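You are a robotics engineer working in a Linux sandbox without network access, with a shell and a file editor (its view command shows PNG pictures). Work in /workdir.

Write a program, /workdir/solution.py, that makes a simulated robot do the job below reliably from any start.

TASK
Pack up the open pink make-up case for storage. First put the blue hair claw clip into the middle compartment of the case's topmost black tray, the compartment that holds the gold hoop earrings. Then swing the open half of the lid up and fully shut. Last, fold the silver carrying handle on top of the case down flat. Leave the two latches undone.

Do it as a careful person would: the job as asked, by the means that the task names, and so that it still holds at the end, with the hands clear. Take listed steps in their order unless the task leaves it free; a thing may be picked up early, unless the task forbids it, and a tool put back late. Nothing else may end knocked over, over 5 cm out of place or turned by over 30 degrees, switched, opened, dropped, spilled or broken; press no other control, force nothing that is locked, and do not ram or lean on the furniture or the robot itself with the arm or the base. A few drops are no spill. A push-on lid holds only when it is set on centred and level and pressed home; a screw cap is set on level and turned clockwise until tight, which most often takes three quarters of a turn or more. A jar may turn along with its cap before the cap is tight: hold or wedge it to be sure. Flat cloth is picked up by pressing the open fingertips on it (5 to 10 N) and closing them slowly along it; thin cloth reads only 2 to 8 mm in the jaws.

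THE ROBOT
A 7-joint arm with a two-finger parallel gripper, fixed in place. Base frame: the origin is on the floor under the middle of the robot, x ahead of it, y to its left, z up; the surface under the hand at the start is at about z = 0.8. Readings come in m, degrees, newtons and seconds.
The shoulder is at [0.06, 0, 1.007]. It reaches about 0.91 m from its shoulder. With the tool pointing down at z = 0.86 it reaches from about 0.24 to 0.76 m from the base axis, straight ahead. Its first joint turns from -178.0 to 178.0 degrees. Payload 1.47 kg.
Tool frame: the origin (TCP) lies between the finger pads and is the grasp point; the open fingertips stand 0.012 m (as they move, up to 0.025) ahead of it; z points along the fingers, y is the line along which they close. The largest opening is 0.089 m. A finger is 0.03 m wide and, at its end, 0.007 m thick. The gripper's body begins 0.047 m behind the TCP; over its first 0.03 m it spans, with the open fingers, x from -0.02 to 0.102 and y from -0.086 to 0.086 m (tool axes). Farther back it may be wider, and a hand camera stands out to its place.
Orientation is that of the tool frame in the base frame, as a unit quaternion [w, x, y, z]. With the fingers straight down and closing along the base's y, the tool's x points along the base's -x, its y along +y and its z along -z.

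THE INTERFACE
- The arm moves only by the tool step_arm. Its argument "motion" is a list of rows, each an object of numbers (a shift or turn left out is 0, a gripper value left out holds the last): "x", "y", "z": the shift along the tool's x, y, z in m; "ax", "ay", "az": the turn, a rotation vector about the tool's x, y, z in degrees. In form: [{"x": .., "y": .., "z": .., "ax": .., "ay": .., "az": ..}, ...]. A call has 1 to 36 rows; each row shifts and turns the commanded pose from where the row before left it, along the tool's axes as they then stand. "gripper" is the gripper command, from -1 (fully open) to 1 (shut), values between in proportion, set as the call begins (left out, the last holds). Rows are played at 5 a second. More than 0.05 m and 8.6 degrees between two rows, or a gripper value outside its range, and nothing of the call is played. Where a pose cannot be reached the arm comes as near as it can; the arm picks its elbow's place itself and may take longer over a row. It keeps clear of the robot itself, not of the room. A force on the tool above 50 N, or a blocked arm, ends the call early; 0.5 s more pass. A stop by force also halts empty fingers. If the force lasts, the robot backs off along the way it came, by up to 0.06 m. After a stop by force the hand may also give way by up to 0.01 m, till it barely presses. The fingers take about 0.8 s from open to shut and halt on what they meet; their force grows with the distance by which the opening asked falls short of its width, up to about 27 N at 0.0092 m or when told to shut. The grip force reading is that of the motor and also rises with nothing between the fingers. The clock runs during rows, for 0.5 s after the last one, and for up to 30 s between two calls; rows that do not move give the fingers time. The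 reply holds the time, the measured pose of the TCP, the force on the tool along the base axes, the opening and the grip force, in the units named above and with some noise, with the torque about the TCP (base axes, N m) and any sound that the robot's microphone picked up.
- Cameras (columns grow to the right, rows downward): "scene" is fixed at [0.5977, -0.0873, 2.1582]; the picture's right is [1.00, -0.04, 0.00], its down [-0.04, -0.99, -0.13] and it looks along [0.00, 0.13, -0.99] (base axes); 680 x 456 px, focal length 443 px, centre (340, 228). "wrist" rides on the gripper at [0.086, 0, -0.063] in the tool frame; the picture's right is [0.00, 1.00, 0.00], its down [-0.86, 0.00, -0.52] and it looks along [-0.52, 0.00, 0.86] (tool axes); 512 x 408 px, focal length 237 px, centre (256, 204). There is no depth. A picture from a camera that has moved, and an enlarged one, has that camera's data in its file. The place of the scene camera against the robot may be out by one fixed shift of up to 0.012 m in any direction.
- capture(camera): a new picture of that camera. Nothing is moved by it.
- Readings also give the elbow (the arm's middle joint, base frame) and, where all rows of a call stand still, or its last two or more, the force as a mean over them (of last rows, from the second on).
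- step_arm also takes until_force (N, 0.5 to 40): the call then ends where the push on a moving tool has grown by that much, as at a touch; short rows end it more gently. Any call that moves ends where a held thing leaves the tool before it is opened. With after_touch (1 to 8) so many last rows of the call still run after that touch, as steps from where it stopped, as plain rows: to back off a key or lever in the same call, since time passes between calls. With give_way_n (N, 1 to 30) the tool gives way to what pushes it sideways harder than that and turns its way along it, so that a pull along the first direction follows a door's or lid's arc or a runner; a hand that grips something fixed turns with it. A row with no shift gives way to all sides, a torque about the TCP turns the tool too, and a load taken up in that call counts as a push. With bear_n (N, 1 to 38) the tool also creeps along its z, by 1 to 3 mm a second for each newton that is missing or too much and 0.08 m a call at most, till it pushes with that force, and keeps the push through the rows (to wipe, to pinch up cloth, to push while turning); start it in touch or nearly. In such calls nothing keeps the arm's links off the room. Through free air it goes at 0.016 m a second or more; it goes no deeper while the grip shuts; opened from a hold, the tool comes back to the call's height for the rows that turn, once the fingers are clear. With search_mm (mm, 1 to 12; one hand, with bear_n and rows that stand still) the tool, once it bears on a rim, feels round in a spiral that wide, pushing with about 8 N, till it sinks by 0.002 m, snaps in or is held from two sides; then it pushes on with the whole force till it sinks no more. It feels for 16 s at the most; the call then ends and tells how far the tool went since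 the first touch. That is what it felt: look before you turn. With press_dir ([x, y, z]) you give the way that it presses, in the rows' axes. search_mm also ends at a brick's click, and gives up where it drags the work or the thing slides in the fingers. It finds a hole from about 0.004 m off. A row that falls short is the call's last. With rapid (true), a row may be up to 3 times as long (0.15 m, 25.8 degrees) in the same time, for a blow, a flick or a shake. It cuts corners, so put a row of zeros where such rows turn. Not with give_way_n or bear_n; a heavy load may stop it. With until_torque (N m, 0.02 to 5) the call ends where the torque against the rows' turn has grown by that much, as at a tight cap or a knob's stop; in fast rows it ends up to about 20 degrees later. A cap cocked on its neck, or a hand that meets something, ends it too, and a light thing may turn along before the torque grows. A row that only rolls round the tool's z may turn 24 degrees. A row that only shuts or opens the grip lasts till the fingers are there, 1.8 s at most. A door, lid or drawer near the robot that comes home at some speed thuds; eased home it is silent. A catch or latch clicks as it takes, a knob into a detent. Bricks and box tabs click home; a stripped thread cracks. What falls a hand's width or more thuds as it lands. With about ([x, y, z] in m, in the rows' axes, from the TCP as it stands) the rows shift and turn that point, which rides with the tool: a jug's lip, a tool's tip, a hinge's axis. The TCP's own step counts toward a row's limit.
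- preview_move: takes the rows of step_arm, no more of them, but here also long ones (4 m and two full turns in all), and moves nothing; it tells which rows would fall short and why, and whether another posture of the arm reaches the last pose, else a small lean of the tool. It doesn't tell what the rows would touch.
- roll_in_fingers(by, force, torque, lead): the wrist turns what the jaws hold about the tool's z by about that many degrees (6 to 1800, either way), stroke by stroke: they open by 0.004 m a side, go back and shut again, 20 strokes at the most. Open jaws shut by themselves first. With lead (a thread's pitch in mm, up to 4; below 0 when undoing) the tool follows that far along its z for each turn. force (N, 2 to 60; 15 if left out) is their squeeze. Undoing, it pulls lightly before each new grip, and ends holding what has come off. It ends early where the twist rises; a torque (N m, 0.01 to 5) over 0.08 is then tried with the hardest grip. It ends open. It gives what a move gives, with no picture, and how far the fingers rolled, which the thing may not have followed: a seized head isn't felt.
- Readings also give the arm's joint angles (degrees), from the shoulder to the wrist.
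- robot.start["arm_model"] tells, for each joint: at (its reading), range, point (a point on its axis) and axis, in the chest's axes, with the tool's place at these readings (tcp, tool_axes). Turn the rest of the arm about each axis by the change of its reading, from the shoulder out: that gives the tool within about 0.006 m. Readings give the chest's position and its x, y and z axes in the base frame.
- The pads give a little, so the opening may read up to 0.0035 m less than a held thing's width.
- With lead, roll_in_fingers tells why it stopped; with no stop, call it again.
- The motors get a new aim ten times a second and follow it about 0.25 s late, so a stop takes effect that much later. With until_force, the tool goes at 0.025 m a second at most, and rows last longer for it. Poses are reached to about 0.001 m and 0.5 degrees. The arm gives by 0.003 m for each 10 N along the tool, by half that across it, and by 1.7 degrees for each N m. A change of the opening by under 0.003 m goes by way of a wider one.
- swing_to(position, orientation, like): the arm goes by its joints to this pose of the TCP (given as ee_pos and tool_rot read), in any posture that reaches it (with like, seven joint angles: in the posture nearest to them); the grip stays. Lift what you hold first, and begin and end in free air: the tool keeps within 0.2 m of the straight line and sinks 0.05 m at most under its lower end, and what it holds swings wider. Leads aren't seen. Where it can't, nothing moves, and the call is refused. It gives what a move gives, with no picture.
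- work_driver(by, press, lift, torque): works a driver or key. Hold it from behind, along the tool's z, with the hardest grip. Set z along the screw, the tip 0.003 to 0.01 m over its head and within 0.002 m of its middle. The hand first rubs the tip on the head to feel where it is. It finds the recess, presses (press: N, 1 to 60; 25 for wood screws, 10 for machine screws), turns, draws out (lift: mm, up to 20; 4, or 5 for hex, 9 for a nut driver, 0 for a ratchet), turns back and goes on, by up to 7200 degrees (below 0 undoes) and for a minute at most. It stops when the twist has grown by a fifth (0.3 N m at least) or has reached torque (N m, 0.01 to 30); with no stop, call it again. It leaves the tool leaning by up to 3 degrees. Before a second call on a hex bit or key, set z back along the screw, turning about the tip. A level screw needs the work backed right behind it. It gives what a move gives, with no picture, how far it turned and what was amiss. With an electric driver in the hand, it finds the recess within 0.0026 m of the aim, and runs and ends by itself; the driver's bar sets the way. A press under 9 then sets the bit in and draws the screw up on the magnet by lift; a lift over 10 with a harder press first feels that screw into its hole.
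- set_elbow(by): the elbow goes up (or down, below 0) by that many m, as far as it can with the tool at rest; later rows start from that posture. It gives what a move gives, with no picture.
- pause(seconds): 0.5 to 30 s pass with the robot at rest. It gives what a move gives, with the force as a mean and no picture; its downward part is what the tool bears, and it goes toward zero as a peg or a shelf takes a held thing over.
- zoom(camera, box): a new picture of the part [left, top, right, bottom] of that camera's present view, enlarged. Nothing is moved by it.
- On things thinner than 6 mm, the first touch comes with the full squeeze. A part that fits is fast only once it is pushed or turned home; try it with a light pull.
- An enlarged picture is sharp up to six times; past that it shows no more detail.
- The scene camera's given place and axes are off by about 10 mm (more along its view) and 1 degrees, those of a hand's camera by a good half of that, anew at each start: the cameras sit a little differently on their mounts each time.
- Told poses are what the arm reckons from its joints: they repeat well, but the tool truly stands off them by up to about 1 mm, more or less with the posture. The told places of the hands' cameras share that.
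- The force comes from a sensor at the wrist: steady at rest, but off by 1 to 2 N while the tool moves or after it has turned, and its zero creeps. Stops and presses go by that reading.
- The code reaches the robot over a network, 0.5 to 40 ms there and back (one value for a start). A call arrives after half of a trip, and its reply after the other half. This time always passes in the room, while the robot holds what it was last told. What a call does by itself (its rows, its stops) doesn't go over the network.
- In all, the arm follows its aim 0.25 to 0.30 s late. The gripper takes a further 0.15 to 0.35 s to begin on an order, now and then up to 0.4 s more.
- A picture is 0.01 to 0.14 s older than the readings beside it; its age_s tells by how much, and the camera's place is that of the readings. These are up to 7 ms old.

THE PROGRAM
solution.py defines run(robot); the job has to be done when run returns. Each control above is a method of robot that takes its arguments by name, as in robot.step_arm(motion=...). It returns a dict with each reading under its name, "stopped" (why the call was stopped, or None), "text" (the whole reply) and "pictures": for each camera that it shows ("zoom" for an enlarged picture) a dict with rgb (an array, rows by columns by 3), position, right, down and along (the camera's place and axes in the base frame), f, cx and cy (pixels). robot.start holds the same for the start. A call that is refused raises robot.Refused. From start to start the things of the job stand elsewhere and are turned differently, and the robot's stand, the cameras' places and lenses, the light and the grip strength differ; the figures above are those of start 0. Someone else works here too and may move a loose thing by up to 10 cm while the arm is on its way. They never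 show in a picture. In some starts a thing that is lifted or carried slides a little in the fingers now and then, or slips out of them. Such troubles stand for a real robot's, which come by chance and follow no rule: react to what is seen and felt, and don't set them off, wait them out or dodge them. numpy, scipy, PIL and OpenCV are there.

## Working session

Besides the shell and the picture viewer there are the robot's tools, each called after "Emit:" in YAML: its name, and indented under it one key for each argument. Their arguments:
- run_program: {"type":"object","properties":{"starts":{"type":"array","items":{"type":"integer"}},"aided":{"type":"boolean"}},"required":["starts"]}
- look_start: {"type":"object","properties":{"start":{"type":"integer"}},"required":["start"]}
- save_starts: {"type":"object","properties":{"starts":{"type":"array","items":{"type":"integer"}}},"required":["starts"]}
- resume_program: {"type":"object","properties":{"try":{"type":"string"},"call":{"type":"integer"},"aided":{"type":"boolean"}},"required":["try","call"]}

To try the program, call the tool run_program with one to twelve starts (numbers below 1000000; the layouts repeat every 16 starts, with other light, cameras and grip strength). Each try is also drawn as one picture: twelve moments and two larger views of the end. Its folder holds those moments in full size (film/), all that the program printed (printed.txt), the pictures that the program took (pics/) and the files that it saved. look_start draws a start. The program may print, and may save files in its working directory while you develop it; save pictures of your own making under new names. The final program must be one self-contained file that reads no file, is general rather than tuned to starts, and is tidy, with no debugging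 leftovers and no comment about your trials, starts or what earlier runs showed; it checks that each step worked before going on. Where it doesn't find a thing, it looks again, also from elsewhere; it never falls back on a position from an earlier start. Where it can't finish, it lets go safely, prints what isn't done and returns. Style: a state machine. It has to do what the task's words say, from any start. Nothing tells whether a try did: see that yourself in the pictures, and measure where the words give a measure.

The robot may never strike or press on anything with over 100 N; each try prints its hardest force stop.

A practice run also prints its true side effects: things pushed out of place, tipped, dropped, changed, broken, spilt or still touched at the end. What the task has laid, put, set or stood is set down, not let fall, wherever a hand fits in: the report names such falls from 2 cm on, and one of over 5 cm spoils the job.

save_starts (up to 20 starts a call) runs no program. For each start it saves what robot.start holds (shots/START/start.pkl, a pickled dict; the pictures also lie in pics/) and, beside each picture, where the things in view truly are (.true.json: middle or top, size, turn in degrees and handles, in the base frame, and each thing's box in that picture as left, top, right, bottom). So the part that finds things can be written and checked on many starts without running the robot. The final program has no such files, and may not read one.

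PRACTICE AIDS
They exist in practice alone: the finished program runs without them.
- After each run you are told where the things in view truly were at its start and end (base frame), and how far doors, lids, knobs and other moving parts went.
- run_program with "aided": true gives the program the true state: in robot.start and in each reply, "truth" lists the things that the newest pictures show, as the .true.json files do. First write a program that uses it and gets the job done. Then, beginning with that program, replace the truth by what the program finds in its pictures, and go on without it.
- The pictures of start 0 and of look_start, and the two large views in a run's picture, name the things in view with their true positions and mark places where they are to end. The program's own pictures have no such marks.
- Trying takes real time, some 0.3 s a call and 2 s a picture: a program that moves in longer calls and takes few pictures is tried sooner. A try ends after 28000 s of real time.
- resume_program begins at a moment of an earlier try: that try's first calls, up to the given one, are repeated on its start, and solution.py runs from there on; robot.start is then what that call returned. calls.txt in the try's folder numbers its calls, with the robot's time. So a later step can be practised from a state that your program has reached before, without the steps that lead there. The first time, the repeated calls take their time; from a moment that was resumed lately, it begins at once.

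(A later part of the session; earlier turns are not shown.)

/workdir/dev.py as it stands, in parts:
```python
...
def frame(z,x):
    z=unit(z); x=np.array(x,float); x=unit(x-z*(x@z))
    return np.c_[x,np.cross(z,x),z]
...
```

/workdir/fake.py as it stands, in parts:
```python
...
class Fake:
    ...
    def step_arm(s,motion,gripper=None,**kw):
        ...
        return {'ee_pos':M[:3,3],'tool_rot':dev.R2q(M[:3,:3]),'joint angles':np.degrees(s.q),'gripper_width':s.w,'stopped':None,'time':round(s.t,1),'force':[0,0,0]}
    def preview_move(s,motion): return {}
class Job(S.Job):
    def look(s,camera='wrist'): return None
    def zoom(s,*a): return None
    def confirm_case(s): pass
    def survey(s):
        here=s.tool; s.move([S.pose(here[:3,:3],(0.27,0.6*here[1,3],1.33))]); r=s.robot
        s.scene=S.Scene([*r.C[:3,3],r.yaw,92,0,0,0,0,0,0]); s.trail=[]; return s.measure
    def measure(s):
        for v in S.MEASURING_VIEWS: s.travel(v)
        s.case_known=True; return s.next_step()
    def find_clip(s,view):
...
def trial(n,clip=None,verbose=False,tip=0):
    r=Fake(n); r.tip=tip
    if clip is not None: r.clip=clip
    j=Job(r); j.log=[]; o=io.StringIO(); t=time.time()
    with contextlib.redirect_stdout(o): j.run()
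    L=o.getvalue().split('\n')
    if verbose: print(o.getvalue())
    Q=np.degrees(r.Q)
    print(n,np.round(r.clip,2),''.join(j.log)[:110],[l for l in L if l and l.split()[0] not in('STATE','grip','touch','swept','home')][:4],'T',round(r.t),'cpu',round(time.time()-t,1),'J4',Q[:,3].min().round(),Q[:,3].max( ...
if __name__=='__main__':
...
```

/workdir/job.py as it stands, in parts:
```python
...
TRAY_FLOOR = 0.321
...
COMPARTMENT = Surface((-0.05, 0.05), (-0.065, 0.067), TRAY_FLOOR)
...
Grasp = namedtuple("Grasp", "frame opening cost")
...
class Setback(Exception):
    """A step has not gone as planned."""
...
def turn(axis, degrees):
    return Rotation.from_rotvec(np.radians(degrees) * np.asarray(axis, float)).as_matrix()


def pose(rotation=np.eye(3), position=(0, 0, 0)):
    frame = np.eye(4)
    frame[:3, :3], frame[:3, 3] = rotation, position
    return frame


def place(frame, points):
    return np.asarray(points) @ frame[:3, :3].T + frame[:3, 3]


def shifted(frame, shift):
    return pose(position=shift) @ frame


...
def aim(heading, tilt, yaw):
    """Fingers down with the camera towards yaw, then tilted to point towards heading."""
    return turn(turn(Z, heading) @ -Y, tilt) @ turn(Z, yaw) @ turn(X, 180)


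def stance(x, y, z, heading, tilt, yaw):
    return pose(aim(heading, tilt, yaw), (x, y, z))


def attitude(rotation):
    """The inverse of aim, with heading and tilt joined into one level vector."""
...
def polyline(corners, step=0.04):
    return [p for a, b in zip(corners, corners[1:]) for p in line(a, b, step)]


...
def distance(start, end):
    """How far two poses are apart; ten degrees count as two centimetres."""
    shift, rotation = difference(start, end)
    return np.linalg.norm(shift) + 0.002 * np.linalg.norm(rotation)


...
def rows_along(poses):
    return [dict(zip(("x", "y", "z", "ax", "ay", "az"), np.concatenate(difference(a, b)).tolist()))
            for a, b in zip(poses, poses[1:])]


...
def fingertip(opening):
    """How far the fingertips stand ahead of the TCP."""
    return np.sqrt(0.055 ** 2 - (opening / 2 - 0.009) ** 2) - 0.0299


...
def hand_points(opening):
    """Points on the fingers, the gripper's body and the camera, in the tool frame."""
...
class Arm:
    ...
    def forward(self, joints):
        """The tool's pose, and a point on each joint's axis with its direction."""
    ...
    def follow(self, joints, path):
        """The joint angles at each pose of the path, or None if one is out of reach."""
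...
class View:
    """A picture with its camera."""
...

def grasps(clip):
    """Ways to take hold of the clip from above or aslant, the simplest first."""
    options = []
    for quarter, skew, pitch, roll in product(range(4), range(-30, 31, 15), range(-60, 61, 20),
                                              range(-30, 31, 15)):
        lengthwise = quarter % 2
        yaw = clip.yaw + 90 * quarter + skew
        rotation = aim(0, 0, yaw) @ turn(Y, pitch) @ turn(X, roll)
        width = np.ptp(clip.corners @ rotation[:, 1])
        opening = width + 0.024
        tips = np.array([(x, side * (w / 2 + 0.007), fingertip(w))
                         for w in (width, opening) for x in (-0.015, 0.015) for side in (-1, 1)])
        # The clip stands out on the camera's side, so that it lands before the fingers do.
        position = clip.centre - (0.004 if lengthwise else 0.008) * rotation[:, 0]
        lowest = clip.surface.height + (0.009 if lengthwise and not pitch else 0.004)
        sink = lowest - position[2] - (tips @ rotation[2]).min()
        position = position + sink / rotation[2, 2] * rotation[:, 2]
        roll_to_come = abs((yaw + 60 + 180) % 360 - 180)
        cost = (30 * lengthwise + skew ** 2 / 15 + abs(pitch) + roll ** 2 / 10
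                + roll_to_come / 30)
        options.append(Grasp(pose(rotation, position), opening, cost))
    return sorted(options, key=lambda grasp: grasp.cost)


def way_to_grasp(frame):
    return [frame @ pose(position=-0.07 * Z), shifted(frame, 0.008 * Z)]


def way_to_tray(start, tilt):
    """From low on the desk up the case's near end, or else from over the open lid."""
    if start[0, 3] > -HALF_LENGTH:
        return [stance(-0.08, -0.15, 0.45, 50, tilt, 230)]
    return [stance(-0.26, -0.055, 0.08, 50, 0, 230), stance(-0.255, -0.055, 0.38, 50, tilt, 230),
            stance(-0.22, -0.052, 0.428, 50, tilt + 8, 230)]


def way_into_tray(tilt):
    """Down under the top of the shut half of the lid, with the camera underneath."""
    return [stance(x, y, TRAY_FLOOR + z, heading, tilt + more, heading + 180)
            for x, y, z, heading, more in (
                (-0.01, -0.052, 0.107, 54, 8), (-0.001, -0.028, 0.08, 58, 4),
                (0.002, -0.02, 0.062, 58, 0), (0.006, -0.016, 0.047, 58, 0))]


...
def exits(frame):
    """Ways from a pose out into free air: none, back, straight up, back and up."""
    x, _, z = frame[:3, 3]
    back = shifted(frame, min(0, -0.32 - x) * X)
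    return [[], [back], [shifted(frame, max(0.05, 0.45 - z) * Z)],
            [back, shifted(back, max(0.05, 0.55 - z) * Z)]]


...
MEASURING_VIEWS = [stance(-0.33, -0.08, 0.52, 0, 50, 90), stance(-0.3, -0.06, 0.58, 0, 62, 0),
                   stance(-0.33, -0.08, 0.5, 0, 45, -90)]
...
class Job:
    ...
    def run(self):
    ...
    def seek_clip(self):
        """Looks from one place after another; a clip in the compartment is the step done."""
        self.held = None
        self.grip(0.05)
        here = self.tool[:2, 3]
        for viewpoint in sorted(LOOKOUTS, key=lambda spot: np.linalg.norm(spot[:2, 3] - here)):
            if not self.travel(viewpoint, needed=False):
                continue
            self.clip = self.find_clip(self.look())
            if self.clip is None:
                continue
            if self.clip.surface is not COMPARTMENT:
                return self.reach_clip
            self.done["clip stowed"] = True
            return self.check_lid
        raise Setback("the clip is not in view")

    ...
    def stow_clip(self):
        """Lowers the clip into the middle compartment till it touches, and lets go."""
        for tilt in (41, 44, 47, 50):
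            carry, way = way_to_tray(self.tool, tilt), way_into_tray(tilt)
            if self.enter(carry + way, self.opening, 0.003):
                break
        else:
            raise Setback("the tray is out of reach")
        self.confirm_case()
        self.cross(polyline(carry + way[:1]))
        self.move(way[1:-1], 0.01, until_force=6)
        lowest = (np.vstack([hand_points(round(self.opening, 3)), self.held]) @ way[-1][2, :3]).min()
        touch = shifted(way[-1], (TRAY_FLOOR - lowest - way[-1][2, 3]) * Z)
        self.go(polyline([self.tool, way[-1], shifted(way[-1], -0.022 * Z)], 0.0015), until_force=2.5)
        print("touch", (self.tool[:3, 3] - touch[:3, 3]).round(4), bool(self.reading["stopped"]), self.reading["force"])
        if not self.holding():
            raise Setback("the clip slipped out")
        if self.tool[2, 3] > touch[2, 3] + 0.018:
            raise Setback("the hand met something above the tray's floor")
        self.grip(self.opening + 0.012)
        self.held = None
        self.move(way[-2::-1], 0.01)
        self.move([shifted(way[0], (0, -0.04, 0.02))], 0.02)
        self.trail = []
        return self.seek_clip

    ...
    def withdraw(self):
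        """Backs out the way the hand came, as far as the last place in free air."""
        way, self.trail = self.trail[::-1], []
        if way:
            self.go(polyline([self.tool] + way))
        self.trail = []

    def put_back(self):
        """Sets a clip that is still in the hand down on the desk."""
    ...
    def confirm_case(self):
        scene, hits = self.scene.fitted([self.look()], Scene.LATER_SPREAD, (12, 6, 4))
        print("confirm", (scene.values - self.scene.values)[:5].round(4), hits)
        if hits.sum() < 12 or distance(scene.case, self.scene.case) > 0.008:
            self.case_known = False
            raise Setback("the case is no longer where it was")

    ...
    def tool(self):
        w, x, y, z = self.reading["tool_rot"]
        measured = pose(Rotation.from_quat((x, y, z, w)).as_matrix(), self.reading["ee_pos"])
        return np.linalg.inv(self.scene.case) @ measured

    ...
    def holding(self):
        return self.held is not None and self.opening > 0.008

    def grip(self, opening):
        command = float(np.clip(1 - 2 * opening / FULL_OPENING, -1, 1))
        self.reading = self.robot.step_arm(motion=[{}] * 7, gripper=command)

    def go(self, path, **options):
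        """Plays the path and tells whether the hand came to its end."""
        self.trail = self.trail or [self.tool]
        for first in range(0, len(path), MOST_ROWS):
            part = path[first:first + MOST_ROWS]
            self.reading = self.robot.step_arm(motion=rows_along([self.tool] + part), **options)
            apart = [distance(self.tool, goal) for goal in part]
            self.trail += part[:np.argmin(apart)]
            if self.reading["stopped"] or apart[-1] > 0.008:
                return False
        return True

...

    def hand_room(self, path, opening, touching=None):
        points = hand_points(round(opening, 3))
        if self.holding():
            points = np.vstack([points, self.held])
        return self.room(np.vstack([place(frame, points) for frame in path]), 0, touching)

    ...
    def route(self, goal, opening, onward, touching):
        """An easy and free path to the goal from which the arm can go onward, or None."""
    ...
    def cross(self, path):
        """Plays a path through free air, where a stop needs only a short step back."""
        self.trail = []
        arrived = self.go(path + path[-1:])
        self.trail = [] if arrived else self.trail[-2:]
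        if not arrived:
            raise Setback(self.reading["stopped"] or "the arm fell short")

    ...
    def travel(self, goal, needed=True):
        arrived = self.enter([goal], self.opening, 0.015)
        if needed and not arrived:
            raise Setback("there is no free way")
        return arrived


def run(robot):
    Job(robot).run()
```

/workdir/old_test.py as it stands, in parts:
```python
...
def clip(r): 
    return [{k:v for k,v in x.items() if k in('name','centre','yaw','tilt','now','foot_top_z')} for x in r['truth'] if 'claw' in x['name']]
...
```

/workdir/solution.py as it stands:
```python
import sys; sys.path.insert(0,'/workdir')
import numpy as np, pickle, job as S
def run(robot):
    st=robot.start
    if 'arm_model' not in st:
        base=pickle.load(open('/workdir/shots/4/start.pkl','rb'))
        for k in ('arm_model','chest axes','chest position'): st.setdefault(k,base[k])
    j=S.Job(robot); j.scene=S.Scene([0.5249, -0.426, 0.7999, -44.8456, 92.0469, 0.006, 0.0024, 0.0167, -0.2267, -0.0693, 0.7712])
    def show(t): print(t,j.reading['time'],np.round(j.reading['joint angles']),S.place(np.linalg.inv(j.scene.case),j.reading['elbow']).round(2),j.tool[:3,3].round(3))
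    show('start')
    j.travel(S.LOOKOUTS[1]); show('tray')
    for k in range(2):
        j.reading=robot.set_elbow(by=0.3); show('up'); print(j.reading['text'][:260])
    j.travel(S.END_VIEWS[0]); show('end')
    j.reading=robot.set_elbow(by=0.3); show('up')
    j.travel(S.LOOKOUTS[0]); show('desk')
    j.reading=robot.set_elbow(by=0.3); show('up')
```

```bash
cd /workdir && python3 - <<'E'
s=open('job.py').read()
def rep(a,b,n=1):
    global s
    assert s.count(a)==n,(a,s.count(a))
    s=s.replace(a,b)
rep('''                continue
            if self.clip.surface is not COMPARTMENT:
''','''                continue
            self.raise_elbow()
            if self.clip.surface is not COMPARTMENT:
''')
rep('''            self.go(polyline([self.tool] + way))
        self.trail = []
''','''            self.go(polyline([self.tool] + way))
        self.trail = []
        self.raise_elbow()
''')
rep('''    def go(self, path, **options):''','''    def raise_elbow(self):
        """The elbow wanders aside as the hand rolls; from on top, most ways are open to it."""
        self.reading = self.robot.set_elbow(by=0.3)

    def go(self, path, **options):''')
rep('hits.sum() < 12 or distance(scene.case, self.scene.case) > 0.008','hits.sum() < 5 or distance(scene.case, self.scene.case) > 0.01')
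open('job.py','w').write(s)
f=open('fake.py').read()
f=f.replace("    def preview_move(s,motion): return {}","""    def preview_move(s,motion): return {}
    def set_elbow(s,by):
        M=s.arm.forward(s.q)[0]
        for _ in range(80):
            T,P,A=s.arm.forward(s.q); J=np.r_[np.cross(A,T[:3,3]-P).T,A.T]; n=np.linalg.svd(J)[2][-1]
            g=np.cross(A[:3],P[3]-P[:3])[:,2]@n[:3]
            if abs(g)<.015: break
            q=s.arm.follow(np.clip(s.q+.04*np.sign(g)*n,s.arm.low,s.arm.high),[M])
            if q is None: break
            s.q=q[0]
        return s.step_arm([{}])""")
f=f.replace("'swept','home')","'swept','home','grasp')")
open('fake.py','w').write(f)
E
python3 fake.py 2>&1 | cut -c1-250
```

```text
0 [ -0.26   0.04 -31.  ]  0.3 0.1 0.4 0.1 0.3 1.2 0.3 0.3 3.0 0.3 0.1 0.2 0.1 0.1 ['The case is packed.'] T 146 cpu 6.4 J4 54.0 153.0 max [100.  95. 102. 153.  74. 139. 154.]
1 [ -0.31  -0.24 128.  ]  0.3 0.2 0.4 0.1 0.8 0.8 0.1 0.6 2.8 0.7 0.1 0.2 0.1 0.1 ['The case is packed.'] T 133 cpu 4.9 J4 72.0 170.0 max [ 78.  96. 103. 170.  58. 137. 145.]
2 [ -0.43   0.16 -79.  ]  0.4 0.2 0.7 0.2 0.9 0.8 0.2 0.4 1.3 0.8 0.1 0.2 0.1 0.2 ['The case is packed.'] T 138 cpu 5.6 J4 42.0 152.0 max [ 77.  70.  65. 152. 103. 138. 154.]
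3 [ -0.3    0.23 140.  ]  0.3 0.1 0.4 0.1 0.2 1.0 0.1 0.4 2.1 0.8 0.1 0.1 0.1 0.1 ['The case is packed.'] T 136 cpu 4.7 J4 50.0 157.0 max [ 72.  83. 100. 157.  63. 134. 152.]
4 [ -0.3    0.11 -84.  ]  0.8 0.4 0.4 0.2 0.5 0.3 0.1 0.3 1.5 0.3 0.1 0.2 0.1 0.1 ['The case is packed.'] T 134 cpu 1.8 J4 58.0 151.0 max [ 62.  78. 104. 151.  77. 133. 147.]
5 [ -0.37  -0.15 149.  ]  0.4 0.2 0.4 0.2 2.4 0.9 0.1 0.5 2.7 0.7 0.1 0.2 0.1 0.1 ['The case is packed.'] T 137 cpu 6.9 J4 53.0 173.0 max [100.  91. 102. 173.  63. 139. 148.]
6 [ -0.33   0.08 -42.  ]  0.3 0.2 0.2 0.1 0.2 0.7 0.1 0.3 2.2 0.3 0.1 0.2 0.1 0.1 ['The case is packed.'] T 133 cpu 3.6 J4 59.0 160.0 max [ 78.  93. 100. 160.  78. 137. 140.]
7 [  -0.34   -0.12 -122.  ]  0.6 0.4 0.3 0.2 1.1 0.3 0.1 0.3 1.4 0.3 0.1 0.2 0.1 0.1 ['The case is packed.'] T 134 cpu 1.8 J4 59.0 160.0 max [ 62.  78. 105. 160.  77. 133. 152.]
8 [  -0.44   -0.03 -129.  ]  0.5 0.3 0.5 0.2 0.9 0.9 0.3 0.5 1.9 0.5 0.1 0.2 0.1 0.1 ['The case is packed.'] T 144 cpu 5.8 J4 47.0 161.0 max [ 61.  82. 101. 161.  71. 131. 162.]
9 [  -0.26   -0.07 -163.  ]  0.4 0.3 0.6 0.2 3.3 1.3 0.1 1.1 2.9 1.4 0.1 0.1 0.1 0.2 ['The case is packed.'] T 152 cpu 10.7 J4 68.0 167.0 max [100.  89. 102. 167.  89. 139. 148.]
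10 [ -0.33   0.17 -13.  ]  0.4 0.2 0.3 0.1 0.1 0.7 0.2 0.2 2.6 0.2 0.1 0.3 0.3 0.1 ['The case is packed.'] T 137 cpu 5.2 J4 43.0 145.0 max [ 53.  93.  99. 145.  88. 132. 150.]
11 [ -0.35   0.19 115.  ]  0.3 0.2 0.6 0.2 0.7 0.9 0.1 0.8 1.9 1.6 0.2 0.1 0.1 0.3 ['The case is packed.'] T 137 cpu 5.2 J4 51.0 160.0 max [ 72.  81.  97. 160.  65. 134. 152.]
12 [-0.44 -0.02  6.  ]  0.5 0.2 0.9 0.2 2.3 1.0 0.2 0.4 1.3 0.8 0.1 0.2 0.1 0.2 ['The case is packed.'] T 140 cpu 7.2 J4 42.0 172.0 max [ 90.  70.  67. 172. 103. 142. 154.]
13 [-0.35 -0.21 37.  ]  0.2 0.1 0.4 0.1 1.6 1.3 0.1 0.3 3.0 0.6 0.1 0.2 0.1 0.1 ['The case is packed.'] T 139 cpu 5.4 J4 43.0 168.0 max [ 81.  89. 105. 168.  59. 134. 160.]
14 [ -0.31  -0.11 -15.  ]  0.4 0.3 0.6 0.2 1.9 1.0 0.1 1.1 2.9 1.4 0.1 0.1 0.1 0.2 ['The case is packed.'] T 137 cpu 6.0 J4 67.0 170.0 max [100.  89. 102. 170.  52. 139. 148.]
15 [ -0.35   0.06 114.  ]  0.4 0.2 0.4 0.2 0.5 0.8 0.1 0.5 2.6 0.7 0.1 0.2 0.1 0.1 ['The case is packed.'] T 136 cpu 5.2 J4 53.0 158.0 max [100.  89. 102. 158.  63. 139. 148.]
```

```bash
cd /workdir && cp job.py solution.py && cat > tplace.py <<'E'
import sys,time,io,contextlib; sys.path.insert(0,'/workdir')
import numpy as np, job as S, fake
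rng=np.random.default_rng(int(sys.argv[3]) if len(sys.argv)>3 else 0)
R={'near':((-.155,-.08),(-.045,.045)),'lid':((-.16,.16),(-.41,-.17)),'trench':((-.15,.15),(-.1,-.09)),'desk':((-.43,-.215),(-.4,.25)),'plate':((-.55,-.47),(-.3,0)),'far':((.08,.15),(-.045,.045))}
class J(fake.Job):
    def measure(s):
        s.case_known=True; s.travel(S.MEASURING_VIEWS[0]); return s.seek_clip
    def check_lid(s): s.ok=True; return None
    MOST_VISITS=2
kind=sys.argv[1]
for k in range(int(sys.argv[2])):
    n=int(rng.integers(16)); r=fake.Fake(n); r.clip=(rng.uniform(*R[kind][0]),rng.uniform(*R[kind][1]),rng.uniform(0,360)); r.tip=rng.choice([0,95])
    j=J(r); j.log=[]; j.ok=False; o=io.StringIO(); t=time.time()
    with contextlib.redirect_stdout(o): j.run()
    L=[l for l in o.getvalue().split('\n') if l and l.split()[0] not in('STATE','grip','touch','Not')]
    print('OK ' if j.ok else 'BAD',n,np.round(r.clip,3),r.tip,''.join(j.log)[:50],L[:2],round(time.time()-t),flush=True)
E
(timeout 280 python3 tplace.py near 12 > /tmp/near.txt 2>&1 &) ; timeout 280 python3 tplace.py desk 16; cat /tmp/near.txt
```

```text
OK  13 [-0.372 -0.373  5.95 ] 95  0.2 0.1 1.5 1.2 0.1 0.1 ['grasp 9 [ 0. -0.  6.] 0.057'] 1
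OK  2 [ -0.234  -0.006 262.619] 95  0.4 0.1 0.8 4.0 0.4 0.1 ['grasp 58 [ 20.  -3. 173.] 0.065'] 2
OK  10 [-0.229  0.13   0.986] 95  0.4 0.1 1.7 1.0 0.2 0.1 ['grasp 31 [  20.    0. -179.] 0.057'] 2
OK  6 [-0.423  0.074 63.236] 95  0.3 0.1 0.8 0.7 0.1 0.1 ['grasp 8 [ 0. -0. 63.] 0.057'] 1
OK  1 [ -0.314  -0.205 152.167] 95  0.3 0.1 1.0 0.8 0.1 0.1 ['grasp 6 [ -0.  -0. -28.] 0.057'] 1
OK  6 [ -0.403   0.036 232.988] 0  0.3 0.1 1.0 0.7 0.1 0.1 ['grasp 9 [ 0. -0. 53.] 0.05'] 1
OK  4 [ -0.348   0.248 353.101] 95  0.8 0.3 0.2 0.5 0.1 0.1 ['grasp 3 [-0. -0. -7.] 0.057'] 1
OK  6 [ -0.29    0.047 140.012] 95  0.3 0.1 0.5 1.0 0.1 0.1 ['grasp 7 [  0.   0. 140.] 0.057'] 1
OK  14 [ -0.275  -0.059 111.687] 0  0.4 0.2 0.9 0.8 0.1 0.2 ['grasp 4 [ -0.  -0. -68.] 0.05'] 1
OK  6 [ -0.239   0.207 128.806] 0  0.3 0.1 0.2 1.0 0.2 0.1 ['grasp 6 [  0.   0. 129.] 0.05'] 2
OK  10 [ -0.361  -0.014 121.648] 95  0.4 0.1 0.5 0.6 0.2 0.1 ['grasp 2 [ -0.  -0. -58.] 0.057'] 1
OK  12 [ -0.239  -0.252 224.347] 0  0.5 0.2 0.6 0.8 0.3 0.1 ['grasp 25 [  14.   14. -136.] 0.05'] 1
OK  0 [-0.251  0.112 86.173] 0  0.3 0.1 0.1 1.1 0.2 0.1 ['grasp 55 [15. -1. 86.] 0.054'] 2
OK  12 [-0.417 -0.182 54.101] 95  0.5 0.2 2.9 1.0 0.3 0.1 ['grasp 20 [ 0. -0. 54.] 0.057'] 4
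OK  13 [-0.259 -0.25  18.728] 0  0.2 0.1 1.9- 1.3 0.1 0.1 ['grasp 32 [19.  6. 19.] 0.05'] 2
OK  9 [ -0.387  -0.341 208.92 ] 0  0.4 0.2 2.5 0.8 0.1 0.2 ['grasp 15 [  -0.    0. -151.] 0.05'] 3
BAD 13 [-0.135 -0.041  5.95 ] 95  0.2 0.1 0.0-------- 0.6 0.2 ['grasp 72 [18. 17.  9.] 0.06', 'stow_clip: the tray is out of reach'] 3
BAD 2 [ -0.087   0.01  262.619] 95  0.4 0.1 0.6-------- 6.7 2.4 ['grasp 71 [ 5. 40. 83.] 0.057', 'stow_clip: the tray is out of reach'] 13
OK  10 [-0.085  0.028  0.986] 95  0.4 0.1 1.8 0.6 0.2 0.1 ['grasp 145 [  5.  42. -80.] 0.068'] 3
BAD 6 [-0.152  0.021 63.236] 95  0.3 0.1 0.4--------- 0.1 ['grasp 177 [56. 32. 46.] 0.067', 'stow_clip: the tray is out of reach'] 3
OK  1 [ -0.114  -0.018 152.167] 95  0.3 0.1 0.2 0.4 0.1 0.1 ['grasp 101 [19. 35. 62.] 0.065'] 2
BAD 6 [ -0.146   0.015 232.988] 0  0.3 0.1 0.0 0.1 ['reach_clip: there is no room to take hold of the clip', 'reach_clip: there is no room to take hold of the clip'] 3
```

```bash
cd /workdir && cat /tmp/near.txt | tail -6; cat > /tmp/t2.py <<'E'
import sys; sys.path.insert(0,'/workdir')
import numpy as np, job as S, fake
class J(fake.Job):
    def measure(s):
        s.case_known=True; s.travel(S.MEASURING_VIEWS[0]); return s.seek_clip
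    def stow_clip(s):
        print('held',s.held.min(0),s.held.max(0),s.opening)
        for tilt in (41,50):
            way=S.way_to_tray(s.tool,tilt)+S.way_into_tray(tilt)
            for nm,pts in (('hand',S.hand_points(round(s.opening,3))),('held',s.held)):
                P=np.vstack([S.place(f,pts) for f in way+S.polyline(way,.01)])
                print(tilt,nm,[(i,round(float(S.gap(P,[b])),3)) for i,b in enumerate(S.FIXED_BOXES) if S.gap(P,[b])<0.008])
            print(s.route(way[0],s.opening,S.polyline(way),None) is not None, s.hand_room([s.tool],s.opening))
        raise SystemExit
for n,c,t in ((13,(-.135,-.041,5.95),95),(2,(-.087,.01,262.6),95),(6,(-.152,.021,63.2),95)):
    r=fake.Fake(n); r.clip=c; r.tip=t; j=J(r); j.log=[]
    try: j.run()
    except SystemExit: pass
E
python3 /tmp/t2.py | grep -v STATE
```

```text
BAD 2 [ -0.087   0.01  262.619] 95  0.4 0.1 0.6-------- 6.7 2.4 ['grasp 71 [ 5. 40. 83.] 0.057', 'stow_clip: the tray is out of reach'] 13
OK  10 [-0.085  0.028  0.986] 95  0.4 0.1 1.8 0.6 0.2 0.1 ['grasp 145 [  5.  42. -80.] 0.068'] 3
BAD 6 [-0.152  0.021 63.236] 95  0.3 0.1 0.4--------- 0.1 ['grasp 177 [56. 32. 46.] 0.067', 'stow_clip: the tray is out of reach'] 3
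OK  1 [ -0.114  -0.018 152.167] 95  0.3 0.1 0.2 0.4 0.1 0.1 ['grasp 101 [19. 35. 62.] 0.065'] 2
BAD 6 [ -0.146   0.015 232.988] 0  0.3 0.1 0.0 0.1 ['reach_clip: there is no room to take hold of the clip', 'reach_clip: there is no room to take hold of the clip'] 3
BAD 4 [ -0.126   0.045 353.101] 95  0.8 0.3 1.3--------- 24.8 ['grasp 143 [-11.  60.  92.] 0.068', 'stow_clip: the tray is out of reach'] 8
grasp 73 [18. 17.  9.] 0.06
grip 0.024
held [-0.015 -0.017  0.014] [0.03  0.018 0.05 ] 0.024
41 hand []
41 held [(7, -0.004)]
True 0.03637453882451658
50 hand []
50 held [(7, -0.001)]
True 0.03637453882451658
grasp 74 [ 5. 40. 83.] 0.057
grip 0.024
held [-0.014 -0.017  0.01 ] [0.03  0.016 0.053] 0.024
41 hand []
41 held [(7, -0.004)]
True 0.026155261952683605
50 hand []
50 held [(7, 0.0)]
True 0.026155261952683605
grasp 180 [56. 32. 46.] 0.067
grip 0.024
held [-0.012 -0.021  0.045] [0.028 0.023 0.091] 0.024
41 hand []
41 held [(0, -0.011), (7, -0.025), (11, -0.003), (12, -0.002), (15, -0.005)]
True -0.0015592807074209375
50 hand []
50 held [(0, -0.011), (7, -0.025), (9, 0.003), (11, -0.003), (12, -0.002), (13, 0.003), (15, -0.006)]
True -0.0015592807074209375
```

```bash
cd /workdir && python3 - <<'E'
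s=open('job.py').read()
def rep(a,b,n=1):
    global s
    assert s.count(a)==n,(a,s.count(a))
    s=s.replace(a,b)
rep('''        # The clip stands out on the camera's side, so that it lands before the fingers do.
        position = clip.centre - (0.004 if lengthwise else 0.008) * rotation[:, 0]
''','''        # Where it can, the clip stands out on the camera's side, to land before the fingers do.
        aside = (0.004 if lengthwise else 0.008) - 0.02 * max(0, rotation[2, 0])
        position = clip.centre - max(aside, -0.008) * rotation[:, 0]
''')
rep('''        options.append(Grasp(pose(rotation, position), opening, cost))
''','''        depth = fingertip(width) - (clip.centre - position) @ rotation[:, 2]
        if depth > 0.001:
            cost += 4000 * max(0, 0.006 - depth)
            options.append(Grasp(pose(rotation, position), opening, cost))
''')
rep('range(-30, 31, 15)):','(0, -12, 12)):')
rep('''def way_into_tray(tilt):
    """Down under the top of the shut half of the lid, with the camera underneath."""
    return [stance(x, y, TRAY_FLOOR + z, heading, tilt + more, heading + 180)
            for x, y, z, heading, more in (
                (-0.01, -0.052, 0.107, 54, 8), (-0.001, -0.028, 0.08, 58, 4),
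                (0.002, -0.02, 0.062, 58, 0), (0.006, -0.016, 0.047, 58, 0))]
''','''def way_into_tray(tilt, points):
    """Down under the top of the shut half of the lid, till the points are just off the floor."""
    end = max(0.047, 0.008 - (points @ aim(58, tilt, 238)[2]).min())
    return [stance(x, y, TRAY_FLOOR + z, heading, tilt + more, heading + 180)
            for x, y, z, heading, more in (
                (-0.01, -0.052, 0.107, 54, 8), (-0.001, -0.028, 0.08, 58, 4),
                (0.002, -0.02, 0.062, 58, 0), (0.006, -0.016, end, 58, 0))]
''')
rep('''        for tilt in (41, 44, 47, 50):
            carry, way = way_to_tray(self.tool, tilt), way_into_tray(tilt)
''','''        points = self.outline(self.opening)
        for tilt in (41, 44, 47, 50):
            carry, way = way_to_tray(self.tool, tilt), way_into_tray(tilt, points)
''')
rep('''        lowest = (np.vstack([hand_points(round(self.opening, 3)), self.held]) @ way[-1][2, :3]).min()
        touch = shifted(way[-1], (TRAY_FLOOR - lowest - way[-1][2, 3]) * Z)
        self.go(polyline([self.tool, way[-1], shifted(way[-1], -0.022 * Z)], 0.0015), until_force=2.5)
        print("touch", (self.tool[:3, 3] - touch[:3, 3]).round(4), bool(self.reading["stopped"]), self.reading["force"])
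''','''        self.go(polyline([self.tool, way[-1], shifted(way[-1], -0.022 * Z)], 0.0015), until_force=2.5)
        height = place(self.tool, points)[:, 2].min() - TRAY_FLOOR
        print("touch", round(height, 4), bool(self.reading["stopped"]), self.reading["force"])
''')
rep('if self.tool[2, 3] > touch[2, 3] + 0.018:','if height > 0.018:')
rep('''    def hand_room(self, path, opening, touching=None):
        points = hand_points(round(opening, 3))
        if self.holding():
            points = np.vstack([points, self.held])
''','''    def outline(self, opening):
        """Points on the hand and on what it holds, in the tool frame."""
        points = hand_points(round(opening, 3))
        return np.vstack([points, self.held]) if self.holding() else points

    def hand_room(self, path, opening, touching=None):
        points = self.outline(opening)
''')
open('job.py','w').write(s)
E
(timeout 400 python3 tplace.py near 16 > /tmp/near.txt 2>&1 &) ; timeout 200 python3 tplace.py lid 12; timeout 100 python3 tplace.py trench 5; timeout 150 python3 tplace.py plate 5;  echo; cat /tmp/near.txt | cut -c1-170
```

```text
BAD 13 [-0.074 -0.4    5.95 ] 95  0.2 0.1 0.0 0.0 ['reach_clip: there is no room to take hold of the clip', 'reach_clip: there is no room to take hold of the clip'] 1
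OK  2 [  0.132  -0.264 262.619] 95  0.4 0.1 2.7 0.8 0.2 0.1 ['grasp 69 [ 20.  -3. 173.] 0.065'] 4
OK  10 [ 0.139 -0.214  0.986] 95  0.4 0.1 1.8 0.5 0.2 0.1 ['grasp 56 [  40.    1. -179.] 0.057'] 7
BAD 6 [-0.149 -0.235 63.236] 95  0.3 0.1-- 0.0-- 0.1 ['reach_clip: there is no room to take hold of the clip', 'reach_clip: there is no room to take hold of the clip'] 20
OK  1 [  0.013  -0.338 152.167] 95  0.3 0.1 0.2 0.4 0.1 0.1 ['grasp 24 [  6.  11. -28.] 0.058'] 2
BAD 6 [ -0.12   -0.249 232.988] 0  0.3 0.1----------- 0.0----------- 0.1 ['reach_clip: there is no room to take hold of the clip', 'reach_clip: there is no room to take hold of the clip'] 96
OK  4 [ -0.037  -0.171 353.101] 95  0.8 0.3 0.2 0.2 0.1 0.1 ['grasp 40 [ -0.   0. -97.] 0.065'] 6
OK  6 [  0.048  -0.245 140.012] 95  0.3 0.1 0.3 0.4 0.1 0.1 ['grasp 31 [ 15. -13. -40.] 0.057'] 6
OK  14 [  0.071  -0.284 111.687] 0  0.4 0.2 0.3 0.4 0.1 0.2 ['grasp 20 [  7. -19. -68.] 0.05'] 5
OK  6 [  0.125  -0.186 128.806] 0  0.3 0.1 0.8 0.3 0.1 0.1 ['grasp 82 [  31.   25. -141.] 0.065'] 6
OK  10 [ -0.057  -0.267 121.648] 95  0.4 0.1 1.9 0.6 0.2 0.1 ['grasp 23 [ -0.  -0. -43.] 0.063'] 5
OK  12 [  0.125  -0.355 224.347] 0  0.5 0.2 1.4 0.3 0.1 0.1 ['grasp 62 [  23.   -1. -153.] 0.06'] 2
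OK  13 [-0.069 -0.1    5.95 ] 95  0.2 0.1 0.5 0.5 0.1 0.1 ['grasp 149 [   8.   18. -114.] 0.069'] 1
BAD 2 [  0.124  -0.094 262.619] 95  0.4 0.1 0.0 0.1 ['reach_clip: there is no room to take hold of the clip', 'reach_clip: there is no room to take hold of the clip'] 1
BAD 10 [ 0.131 -0.092  0.986] 95  0.4 0.1 0.0 0.1 ['reach_clip: there is no room to take hold of the clip', 'reach_clip: there is no room to take hold of the clip'] 1
OK  6 [-0.14  -0.093 63.236] 95  0.3 0.1 0.2 0.3 0.1 0.1 ['grasp 122 [ -2.  40. -87.] 0.067'] 4
BAD 1 [  0.012  -0.097 152.167] 95  0.3 0.1 0.0 0.1 ['reach_clip: there is no room to take hold of the clip', 'reach_clip: there is no room to take hold of the clip'] 1
OK  13 [-0.528 -0.288  5.95 ] 95  0.2 0.1 3.0 1.5 0.1 0.0 ['grasp 70 [ -40.   -4. -174.] 0.057'] 10
OK  2 [ -0.477  -0.118 262.619] 95  0.4 0.1 3.3 1.1 0.3 0.1 ['grasp 87 [-20.   3. 173.] 0.065'] 6
BAD 10 [-0.475 -0.055  0.986] 95  0.4 0.1 0.0 0.1 ['reach_clip: there is no room to take hold of the clip', 'reach_clip: there is no room to take hold of the clip'] 2
OK  6 [-0.547 -0.081 63.236] 95  0.3 0.1 3.1 0.7 0.1 0.1 ['grasp 69 [ -18.  -36. -117.] 0.057'] 9
BAD 1 [ -0.507  -0.21  152.167] 95  0.3 0.1 0.0 0.1 ['reach_clip: there is no room to take hold of the clip', 'reach_clip: there is no room to take hold of the clip'] 7

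BAD 13 [-0.135 -0.041  5.95 ] 95  0.2 0.1 0.0 0.0 ['reach_clip: there is no room to take hold of the clip', 'reach_clip: there is no room to take hold of the clip'] 1
OK  2 [ -0.087   0.01  262.619] 95  0.4 0.1 0.5 3.7 0.4 0.1 ['grasp 94 [ 5. 40. 83.] 0.057'] 1
BAD 10 [-0.085  0.028  0.986] 95  0.4 0.1 0.0 0.1 ['reach_clip: there is no room to take hold of the clip', 'reach_clip: there is no room to take hold of the clip'] 1
BAD 6 [-0.152  0.021 63.236] 95  0.3 0.1 0.0 0.1 ['reach_clip: there is no room to take hold of the clip', 'reach_clip: there is no room to take hold of the clip'] 1
OK  1 [ -0.114  -0.018 152.167] 95  0.3 0.1 0.8 0.4 0.1 0.1 ['grasp 110 [28. 53. 62.] 0.065'] 1
BAD 6 [ -0.146   0.015 232.988] 0  0.3 0.1 0.0 0.1 ['reach_clip: there is no room to take hold of the clip', 'reach_clip: there is no room to take hold of the clip'] 2
BAD 4 [ -0.126   0.045 353.101] 95  0.8 0.3 0.1 0.1 ['reach_clip: there is no room to take hold of the clip', 'reach_clip: there is no room to take hold of the clip'] 1
BAD 6 [ -0.106   0.017 140.012] 95  0.3 0.1 0.0 0.1 ['reach_clip: there is no room to take hold of the clip', 'reach_clip: there is no room to take hold of the clip'] 1
OK  14 [ -0.101   0.002 111.687] 0  0.4 0.2 0.4 0.4 0.1 0.2 ['grasp 64 [-15.  37. -68.] 0.05'] 4
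BAD 6 [ -0.088   0.039 128.806] 0  0.3 0.1 0.0 0.1 ['reach_clip: there is no room to take hold of the clip', 'reach_clip: there is no room to take hold of the clip'] 2
OK  10 [ -0.131   0.008 121.648] 95  0.4 0.1 0.6 0.6 0.2 0.1 ['grasp 153 [ -2.  60. -88.] 0.067'] 4
BAD 12 [ -0.088  -0.025 224.347] 0  0.5 0.2 0.0 0.1 ['reach_clip: there is no room to take hold of the clip', 'reach_clip: there is no room to take hold of the clip'] 2
BAD 0 [-0.093  0.026 86.173] 0  0.3 0.1 0.0 0.1 ['reach_clip: there is no room to take hold of the clip', 'reach_clip: there is no room to take hold of the clip'] 2
BAD 12 [-0.151 -0.015 54.101] 95  0.5 0.2 0.0 0.1 ['reach_clip: there is no room to take hold of the clip', 'reach_clip: there is no room to take hold of the clip'] 1
BAD 13 [-0.095 -0.024 18.728] 0  0.2 0.1 0.0 0.0 ['reach_clip: there is no room to take hold of the clip', 'reach_clip: there is no room to take hold of the clip'] 2
BAD 9 [ -0.14   -0.037 208.92 ] 0  0.4 0.2 0.0 0.1 ['reach_clip: there is no room to take hold of the clip', 'reach_clip: there is no room to take hold of the clip'] 2
```

```bash
cd /workdir && python3 - <<'E'
s=open('job.py').read()
def rep(a,b,n=1):
    global s
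    assert s.count(a)==n,(a,s.count(a))
    s=s.replace(a,b)
a=s.index('def grasps(clip):'); b=s.index('def way_to_grasp')
s=s[:a]+'''def grasps(clip):
    """Ways to take hold of the clip from above or aslant, the simplest first."""
    options = []
    for quarter, skew, pitch, roll, spare in product(
            range(4), range(-30, 31, 15), range(-60, 61, 15), (0, -12, 12), (0.024, 0.012)):
        lengthwise = quarter % 2
        yaw = clip.yaw + 90 * quarter + skew
        rotation = aim(0, 0, yaw) @ turn(Y, pitch) @ turn(X, roll)
        width = np.ptp(clip.corners @ rotation[:, 1])
        tips = np.array([(x, side * (w / 2 + 0.007), fingertip(w))
                         for w in (width, width + spare) for x in (-0.015, 0.015) for side in (-1, 1)])
        # Where it can, the clip stands out on the camera's side, to land before the fingers do.
        aside = (0.004 if lengthwise else 0.008) - 0.02 * max(0, rotation[2, 0])
        position = clip.centre - max(aside, -0.008) * rotation[:, 0]
        lowest = clip.surface.height + (0.009 if lengthwise and not pitch else 0.004)
        sink = lowest - position[2] - (tips @ rotation[2]).min()
        position = position + sink / rotation[2, 2] * rotation[:, 2]
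        depth = fingertip(width) - (clip.centre - position) @ rotation[:, 2]
        roll_to_come = abs((yaw + 60 + 180) % 360 - 180)
        cost = (30 * lengthwise + skew ** 2 / 15 + abs(pitch) + 1.5 * abs(roll) + roll_to_come / 30
                + 4000 * max(0, 0.006 - depth) + 3000 * (0.024 - spare))
        if depth > 0.001:
            options.append(Grasp(pose(rotation, position), width + spare, cost))
    return sorted(options, key=lambda grasp: grasp.cost)


'''+s[b:]
rep('''    """Ways from a pose out into free air: none, back, straight up, back and up."""
    x, _, z = frame[:3, 3]
    back = shifted(frame, min(0, -0.32 - x) * X)
    return [[], [back], [shifted(frame, max(0.05, 0.45 - z) * Z)],
            [back, shifted(back, max(0.05, 0.55 - z) * Z)]]
''','''    """Ways from a pose out into free air: none, back, up, up with a tilt, back and up."""
    x, y, z = frame[:3, 3]
    back, top = shifted(frame, min(0, -0.32 - x) * X), max(z + 0.05, 0.45)
    return [[], [back], [shifted(frame, (top - z) * Z)],
            [stance(x, min(y, -0.1), top, 0, 40, attitude(frame[:3, :3])[2])],
            [back, shifted(back, max(0.05, 0.55 - z) * Z)]]
''')
open('job.py','w').write(s)
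E
cat > drop.py <<'E'
import sys; sys.path.insert(0,'/workdir')
import numpy as np, contextlib, job as S
class J(S.Job):
    MOST_VISITS=14
    plan=[]; dropped=0
    def look(s,camera='wrist'):
        r=s.robot.capture(camera=camera)
        for t in r.get('truth',[]) or []:
            if isinstance(t,dict) and t.get('name')=='hair claw clip' and s.case_known:
                c=S.place(np.linalg.inv(s.scene.case),t.get('centre',t.get('middle')))
                if not hasattr(s,'lastc') or np.linalg.norm(c-s.lastc)>.003: print('  true',c.round(3),t.get('yaw'))
                s.lastc=c
        return S.View(r['pictures'][camera])
    def cross(s,path):
        if s.holding() and path[-1][0,3]>-0.05 and len(path)>10 and s.plan:
            k=len(path)-s.plan.pop(0); s.go(path[:k]); at=s.tool[:3,3]
            s.reading=s.robot.step_arm(motion=S.rows_along([s.tool]+path[k:k+3]),gripper=-0.1)
            print('DROP from',at.round(3),'to',s.tool[:3,3].round(3)); s.grip(0); s.trail=[]
            raise S.Setback('dropped')
        super().cross(path)
    def check_lid(s): print('STOWED'); return None
    def park(s): pass
def run(robot,plan):
    with open('log.txt','w',buffering=1) as f, contextlib.redirect_stdout(f):
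        j=J(robot); j.plan=list(plan); j.run()
E
cat > solution.py <<'E'
import sys; sys.path.insert(0,'/workdir')
import drop
def run(robot): drop.run(robot,[12,10,8,9,11,7,5])
E
cat > dlog.py <<'E'
import sys,glob,re
for d in sorted(glob.glob(f'/workdir/runs/{sys.argv[1]}_*')):
    L=open(d+'/log.txt').read().split('\n')
    print('==',d.split('/')[-1],' | '.join(re.sub(r'\s+',' ',l)[:70].replace('DROP','\nDROP') for l in L if l and not l.startswith(('STATE','survey [','measure [','confirm','stow_clip: dropped','Not done'))))
E
(timeout 250 python3 tplace.py near 16 > /tmp/near.txt 2>&1 &) ; timeout 250 python3 tplace.py lid 7 | cut -c1-130; cut -c1-130 /tmp/near.txt; python3 -c "
import job as S,numpy as np
print([p[:3,3].round(2).tolist() for p in S.polyline(S.way_to_tray(S.pose(position=(-.3,0,0)),41)+S.way_into_tray(41,S.hand_points(.024))[:1])])"
```

```text
BAD 13 [-0.074 -0.4    5.95 ] 95  0.2 0.1 0.0 0.0 ['reach_clip: there is no room to take hold of the clip', 'reach_clip: there is 
OK  2 [  0.132  -0.264 262.619] 95  0.4 0.1 2.9 2.7 0.4 0.1 ['grasp 80 [30. -4. -7.] 0.065'] 7
BAD 10 [ 0.139 -0.214  0.986] 95  0.4 0.1 0.0 0.1 ['reach_clip: there is no room to take hold of the clip', 'reach_clip: there is 
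OK  6 [-0.149 -0.235 63.236] 95  0.3 0.1 0.2 0.4 0.1 0.1 ['grasp 58 [-13.   7. -27.] 0.065'] 4
OK  1 [  0.013  -0.338 152.167] 95  0.3 0.1 0.1 0.4 0.1 0.1 ['grasp 22 [ 13.  -7. -28.] 0.057'] 3
OK  6 [ -0.12   -0.249 232.988] 0  0.3 0.1 0.2 0.5 0.2 0.1 ['grasp 34 [-12.  -9.  38.] 0.058'] 3
OK  4 [ -0.037  -0.171 353.101] 95  0.8 0.3 0.2 0.2 0.1 0.1 ['grasp 40 [ -0.   0. -97.] 0.065'] 3
OK  13 [-0.135 -0.041  5.95 ] 95  0.2 0.1 0.1 0.6 0.1 0.1 ['grasp 102 [42. 16. 21.] 0.063'] 2
OK  2 [ -0.087   0.01  262.619] 95  0.4 0.1 1.1 0.5 0.1 0.1 ['grasp 90 [ 4. 30. 83.] 0.057'] 4
BAD 10 [-0.085  0.028  0.986] 95  0.4 0.1 0.0 0.1 ['reach_clip: there is no room to take hold of the clip', 'reach_clip: there is 
BAD 6 [-0.152  0.021 63.236] 95  0.3 0.1 0.0 0.1 ['reach_clip: there is no room to take hold of the clip', 'reach_clip: there is n
OK  1 [ -0.114  -0.018 152.167] 95  0.3 0.1 0.3 0.3 0.1 0.1 ['grasp 110 [   7.   29. -103.] 0.067'] 3
BAD 6 [ -0.146   0.015 232.988] 0  0.3 0.1 0.0 0.1 ['reach_clip: there is no room to take hold of the clip', 'reach_clip: there is
BAD 4 [ -0.126   0.045 353.101] 95  0.8 0.3 0.1 0.1 ['reach_clip: there is no room to take hold of the clip', 'reach_clip: there i
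BAD 6 [ -0.106   0.017 140.012] 95  0.3 0.1 0.0 0.1 ['reach_clip: there is no room to take hold of the clip', 'reach_clip: there i
OK  14 [ -0.101   0.002 111.687] 0  0.4 0.2 0.4 0.4 0.1 0.2 ['grasp 72 [-17.  42. -68.] 0.05'] 4
[[-0.26, -0.06, 0.12], [-0.26, -0.06, 0.16], [-0.26, -0.06, 0.19], [-0.26, -0.06, 0.23], [-0.26, -0.06, 0.27], [-0.26, -0.06, 0.3], [-0.26, -0.06, 0.34], [-0.26, -0.06, 0.38], [-0.24, -0.05, 0.4], [-0.22, -0.05, 0.43], [-0.18, -0.05, 0.43], [-0.15, -0.05, 0.43], [-0.12, -0.05, 0.43], [-0.08, -0.05, 0.43], [-0.05, -0.05, 0.43], [-0.01, -0.05, 0.43]]
```

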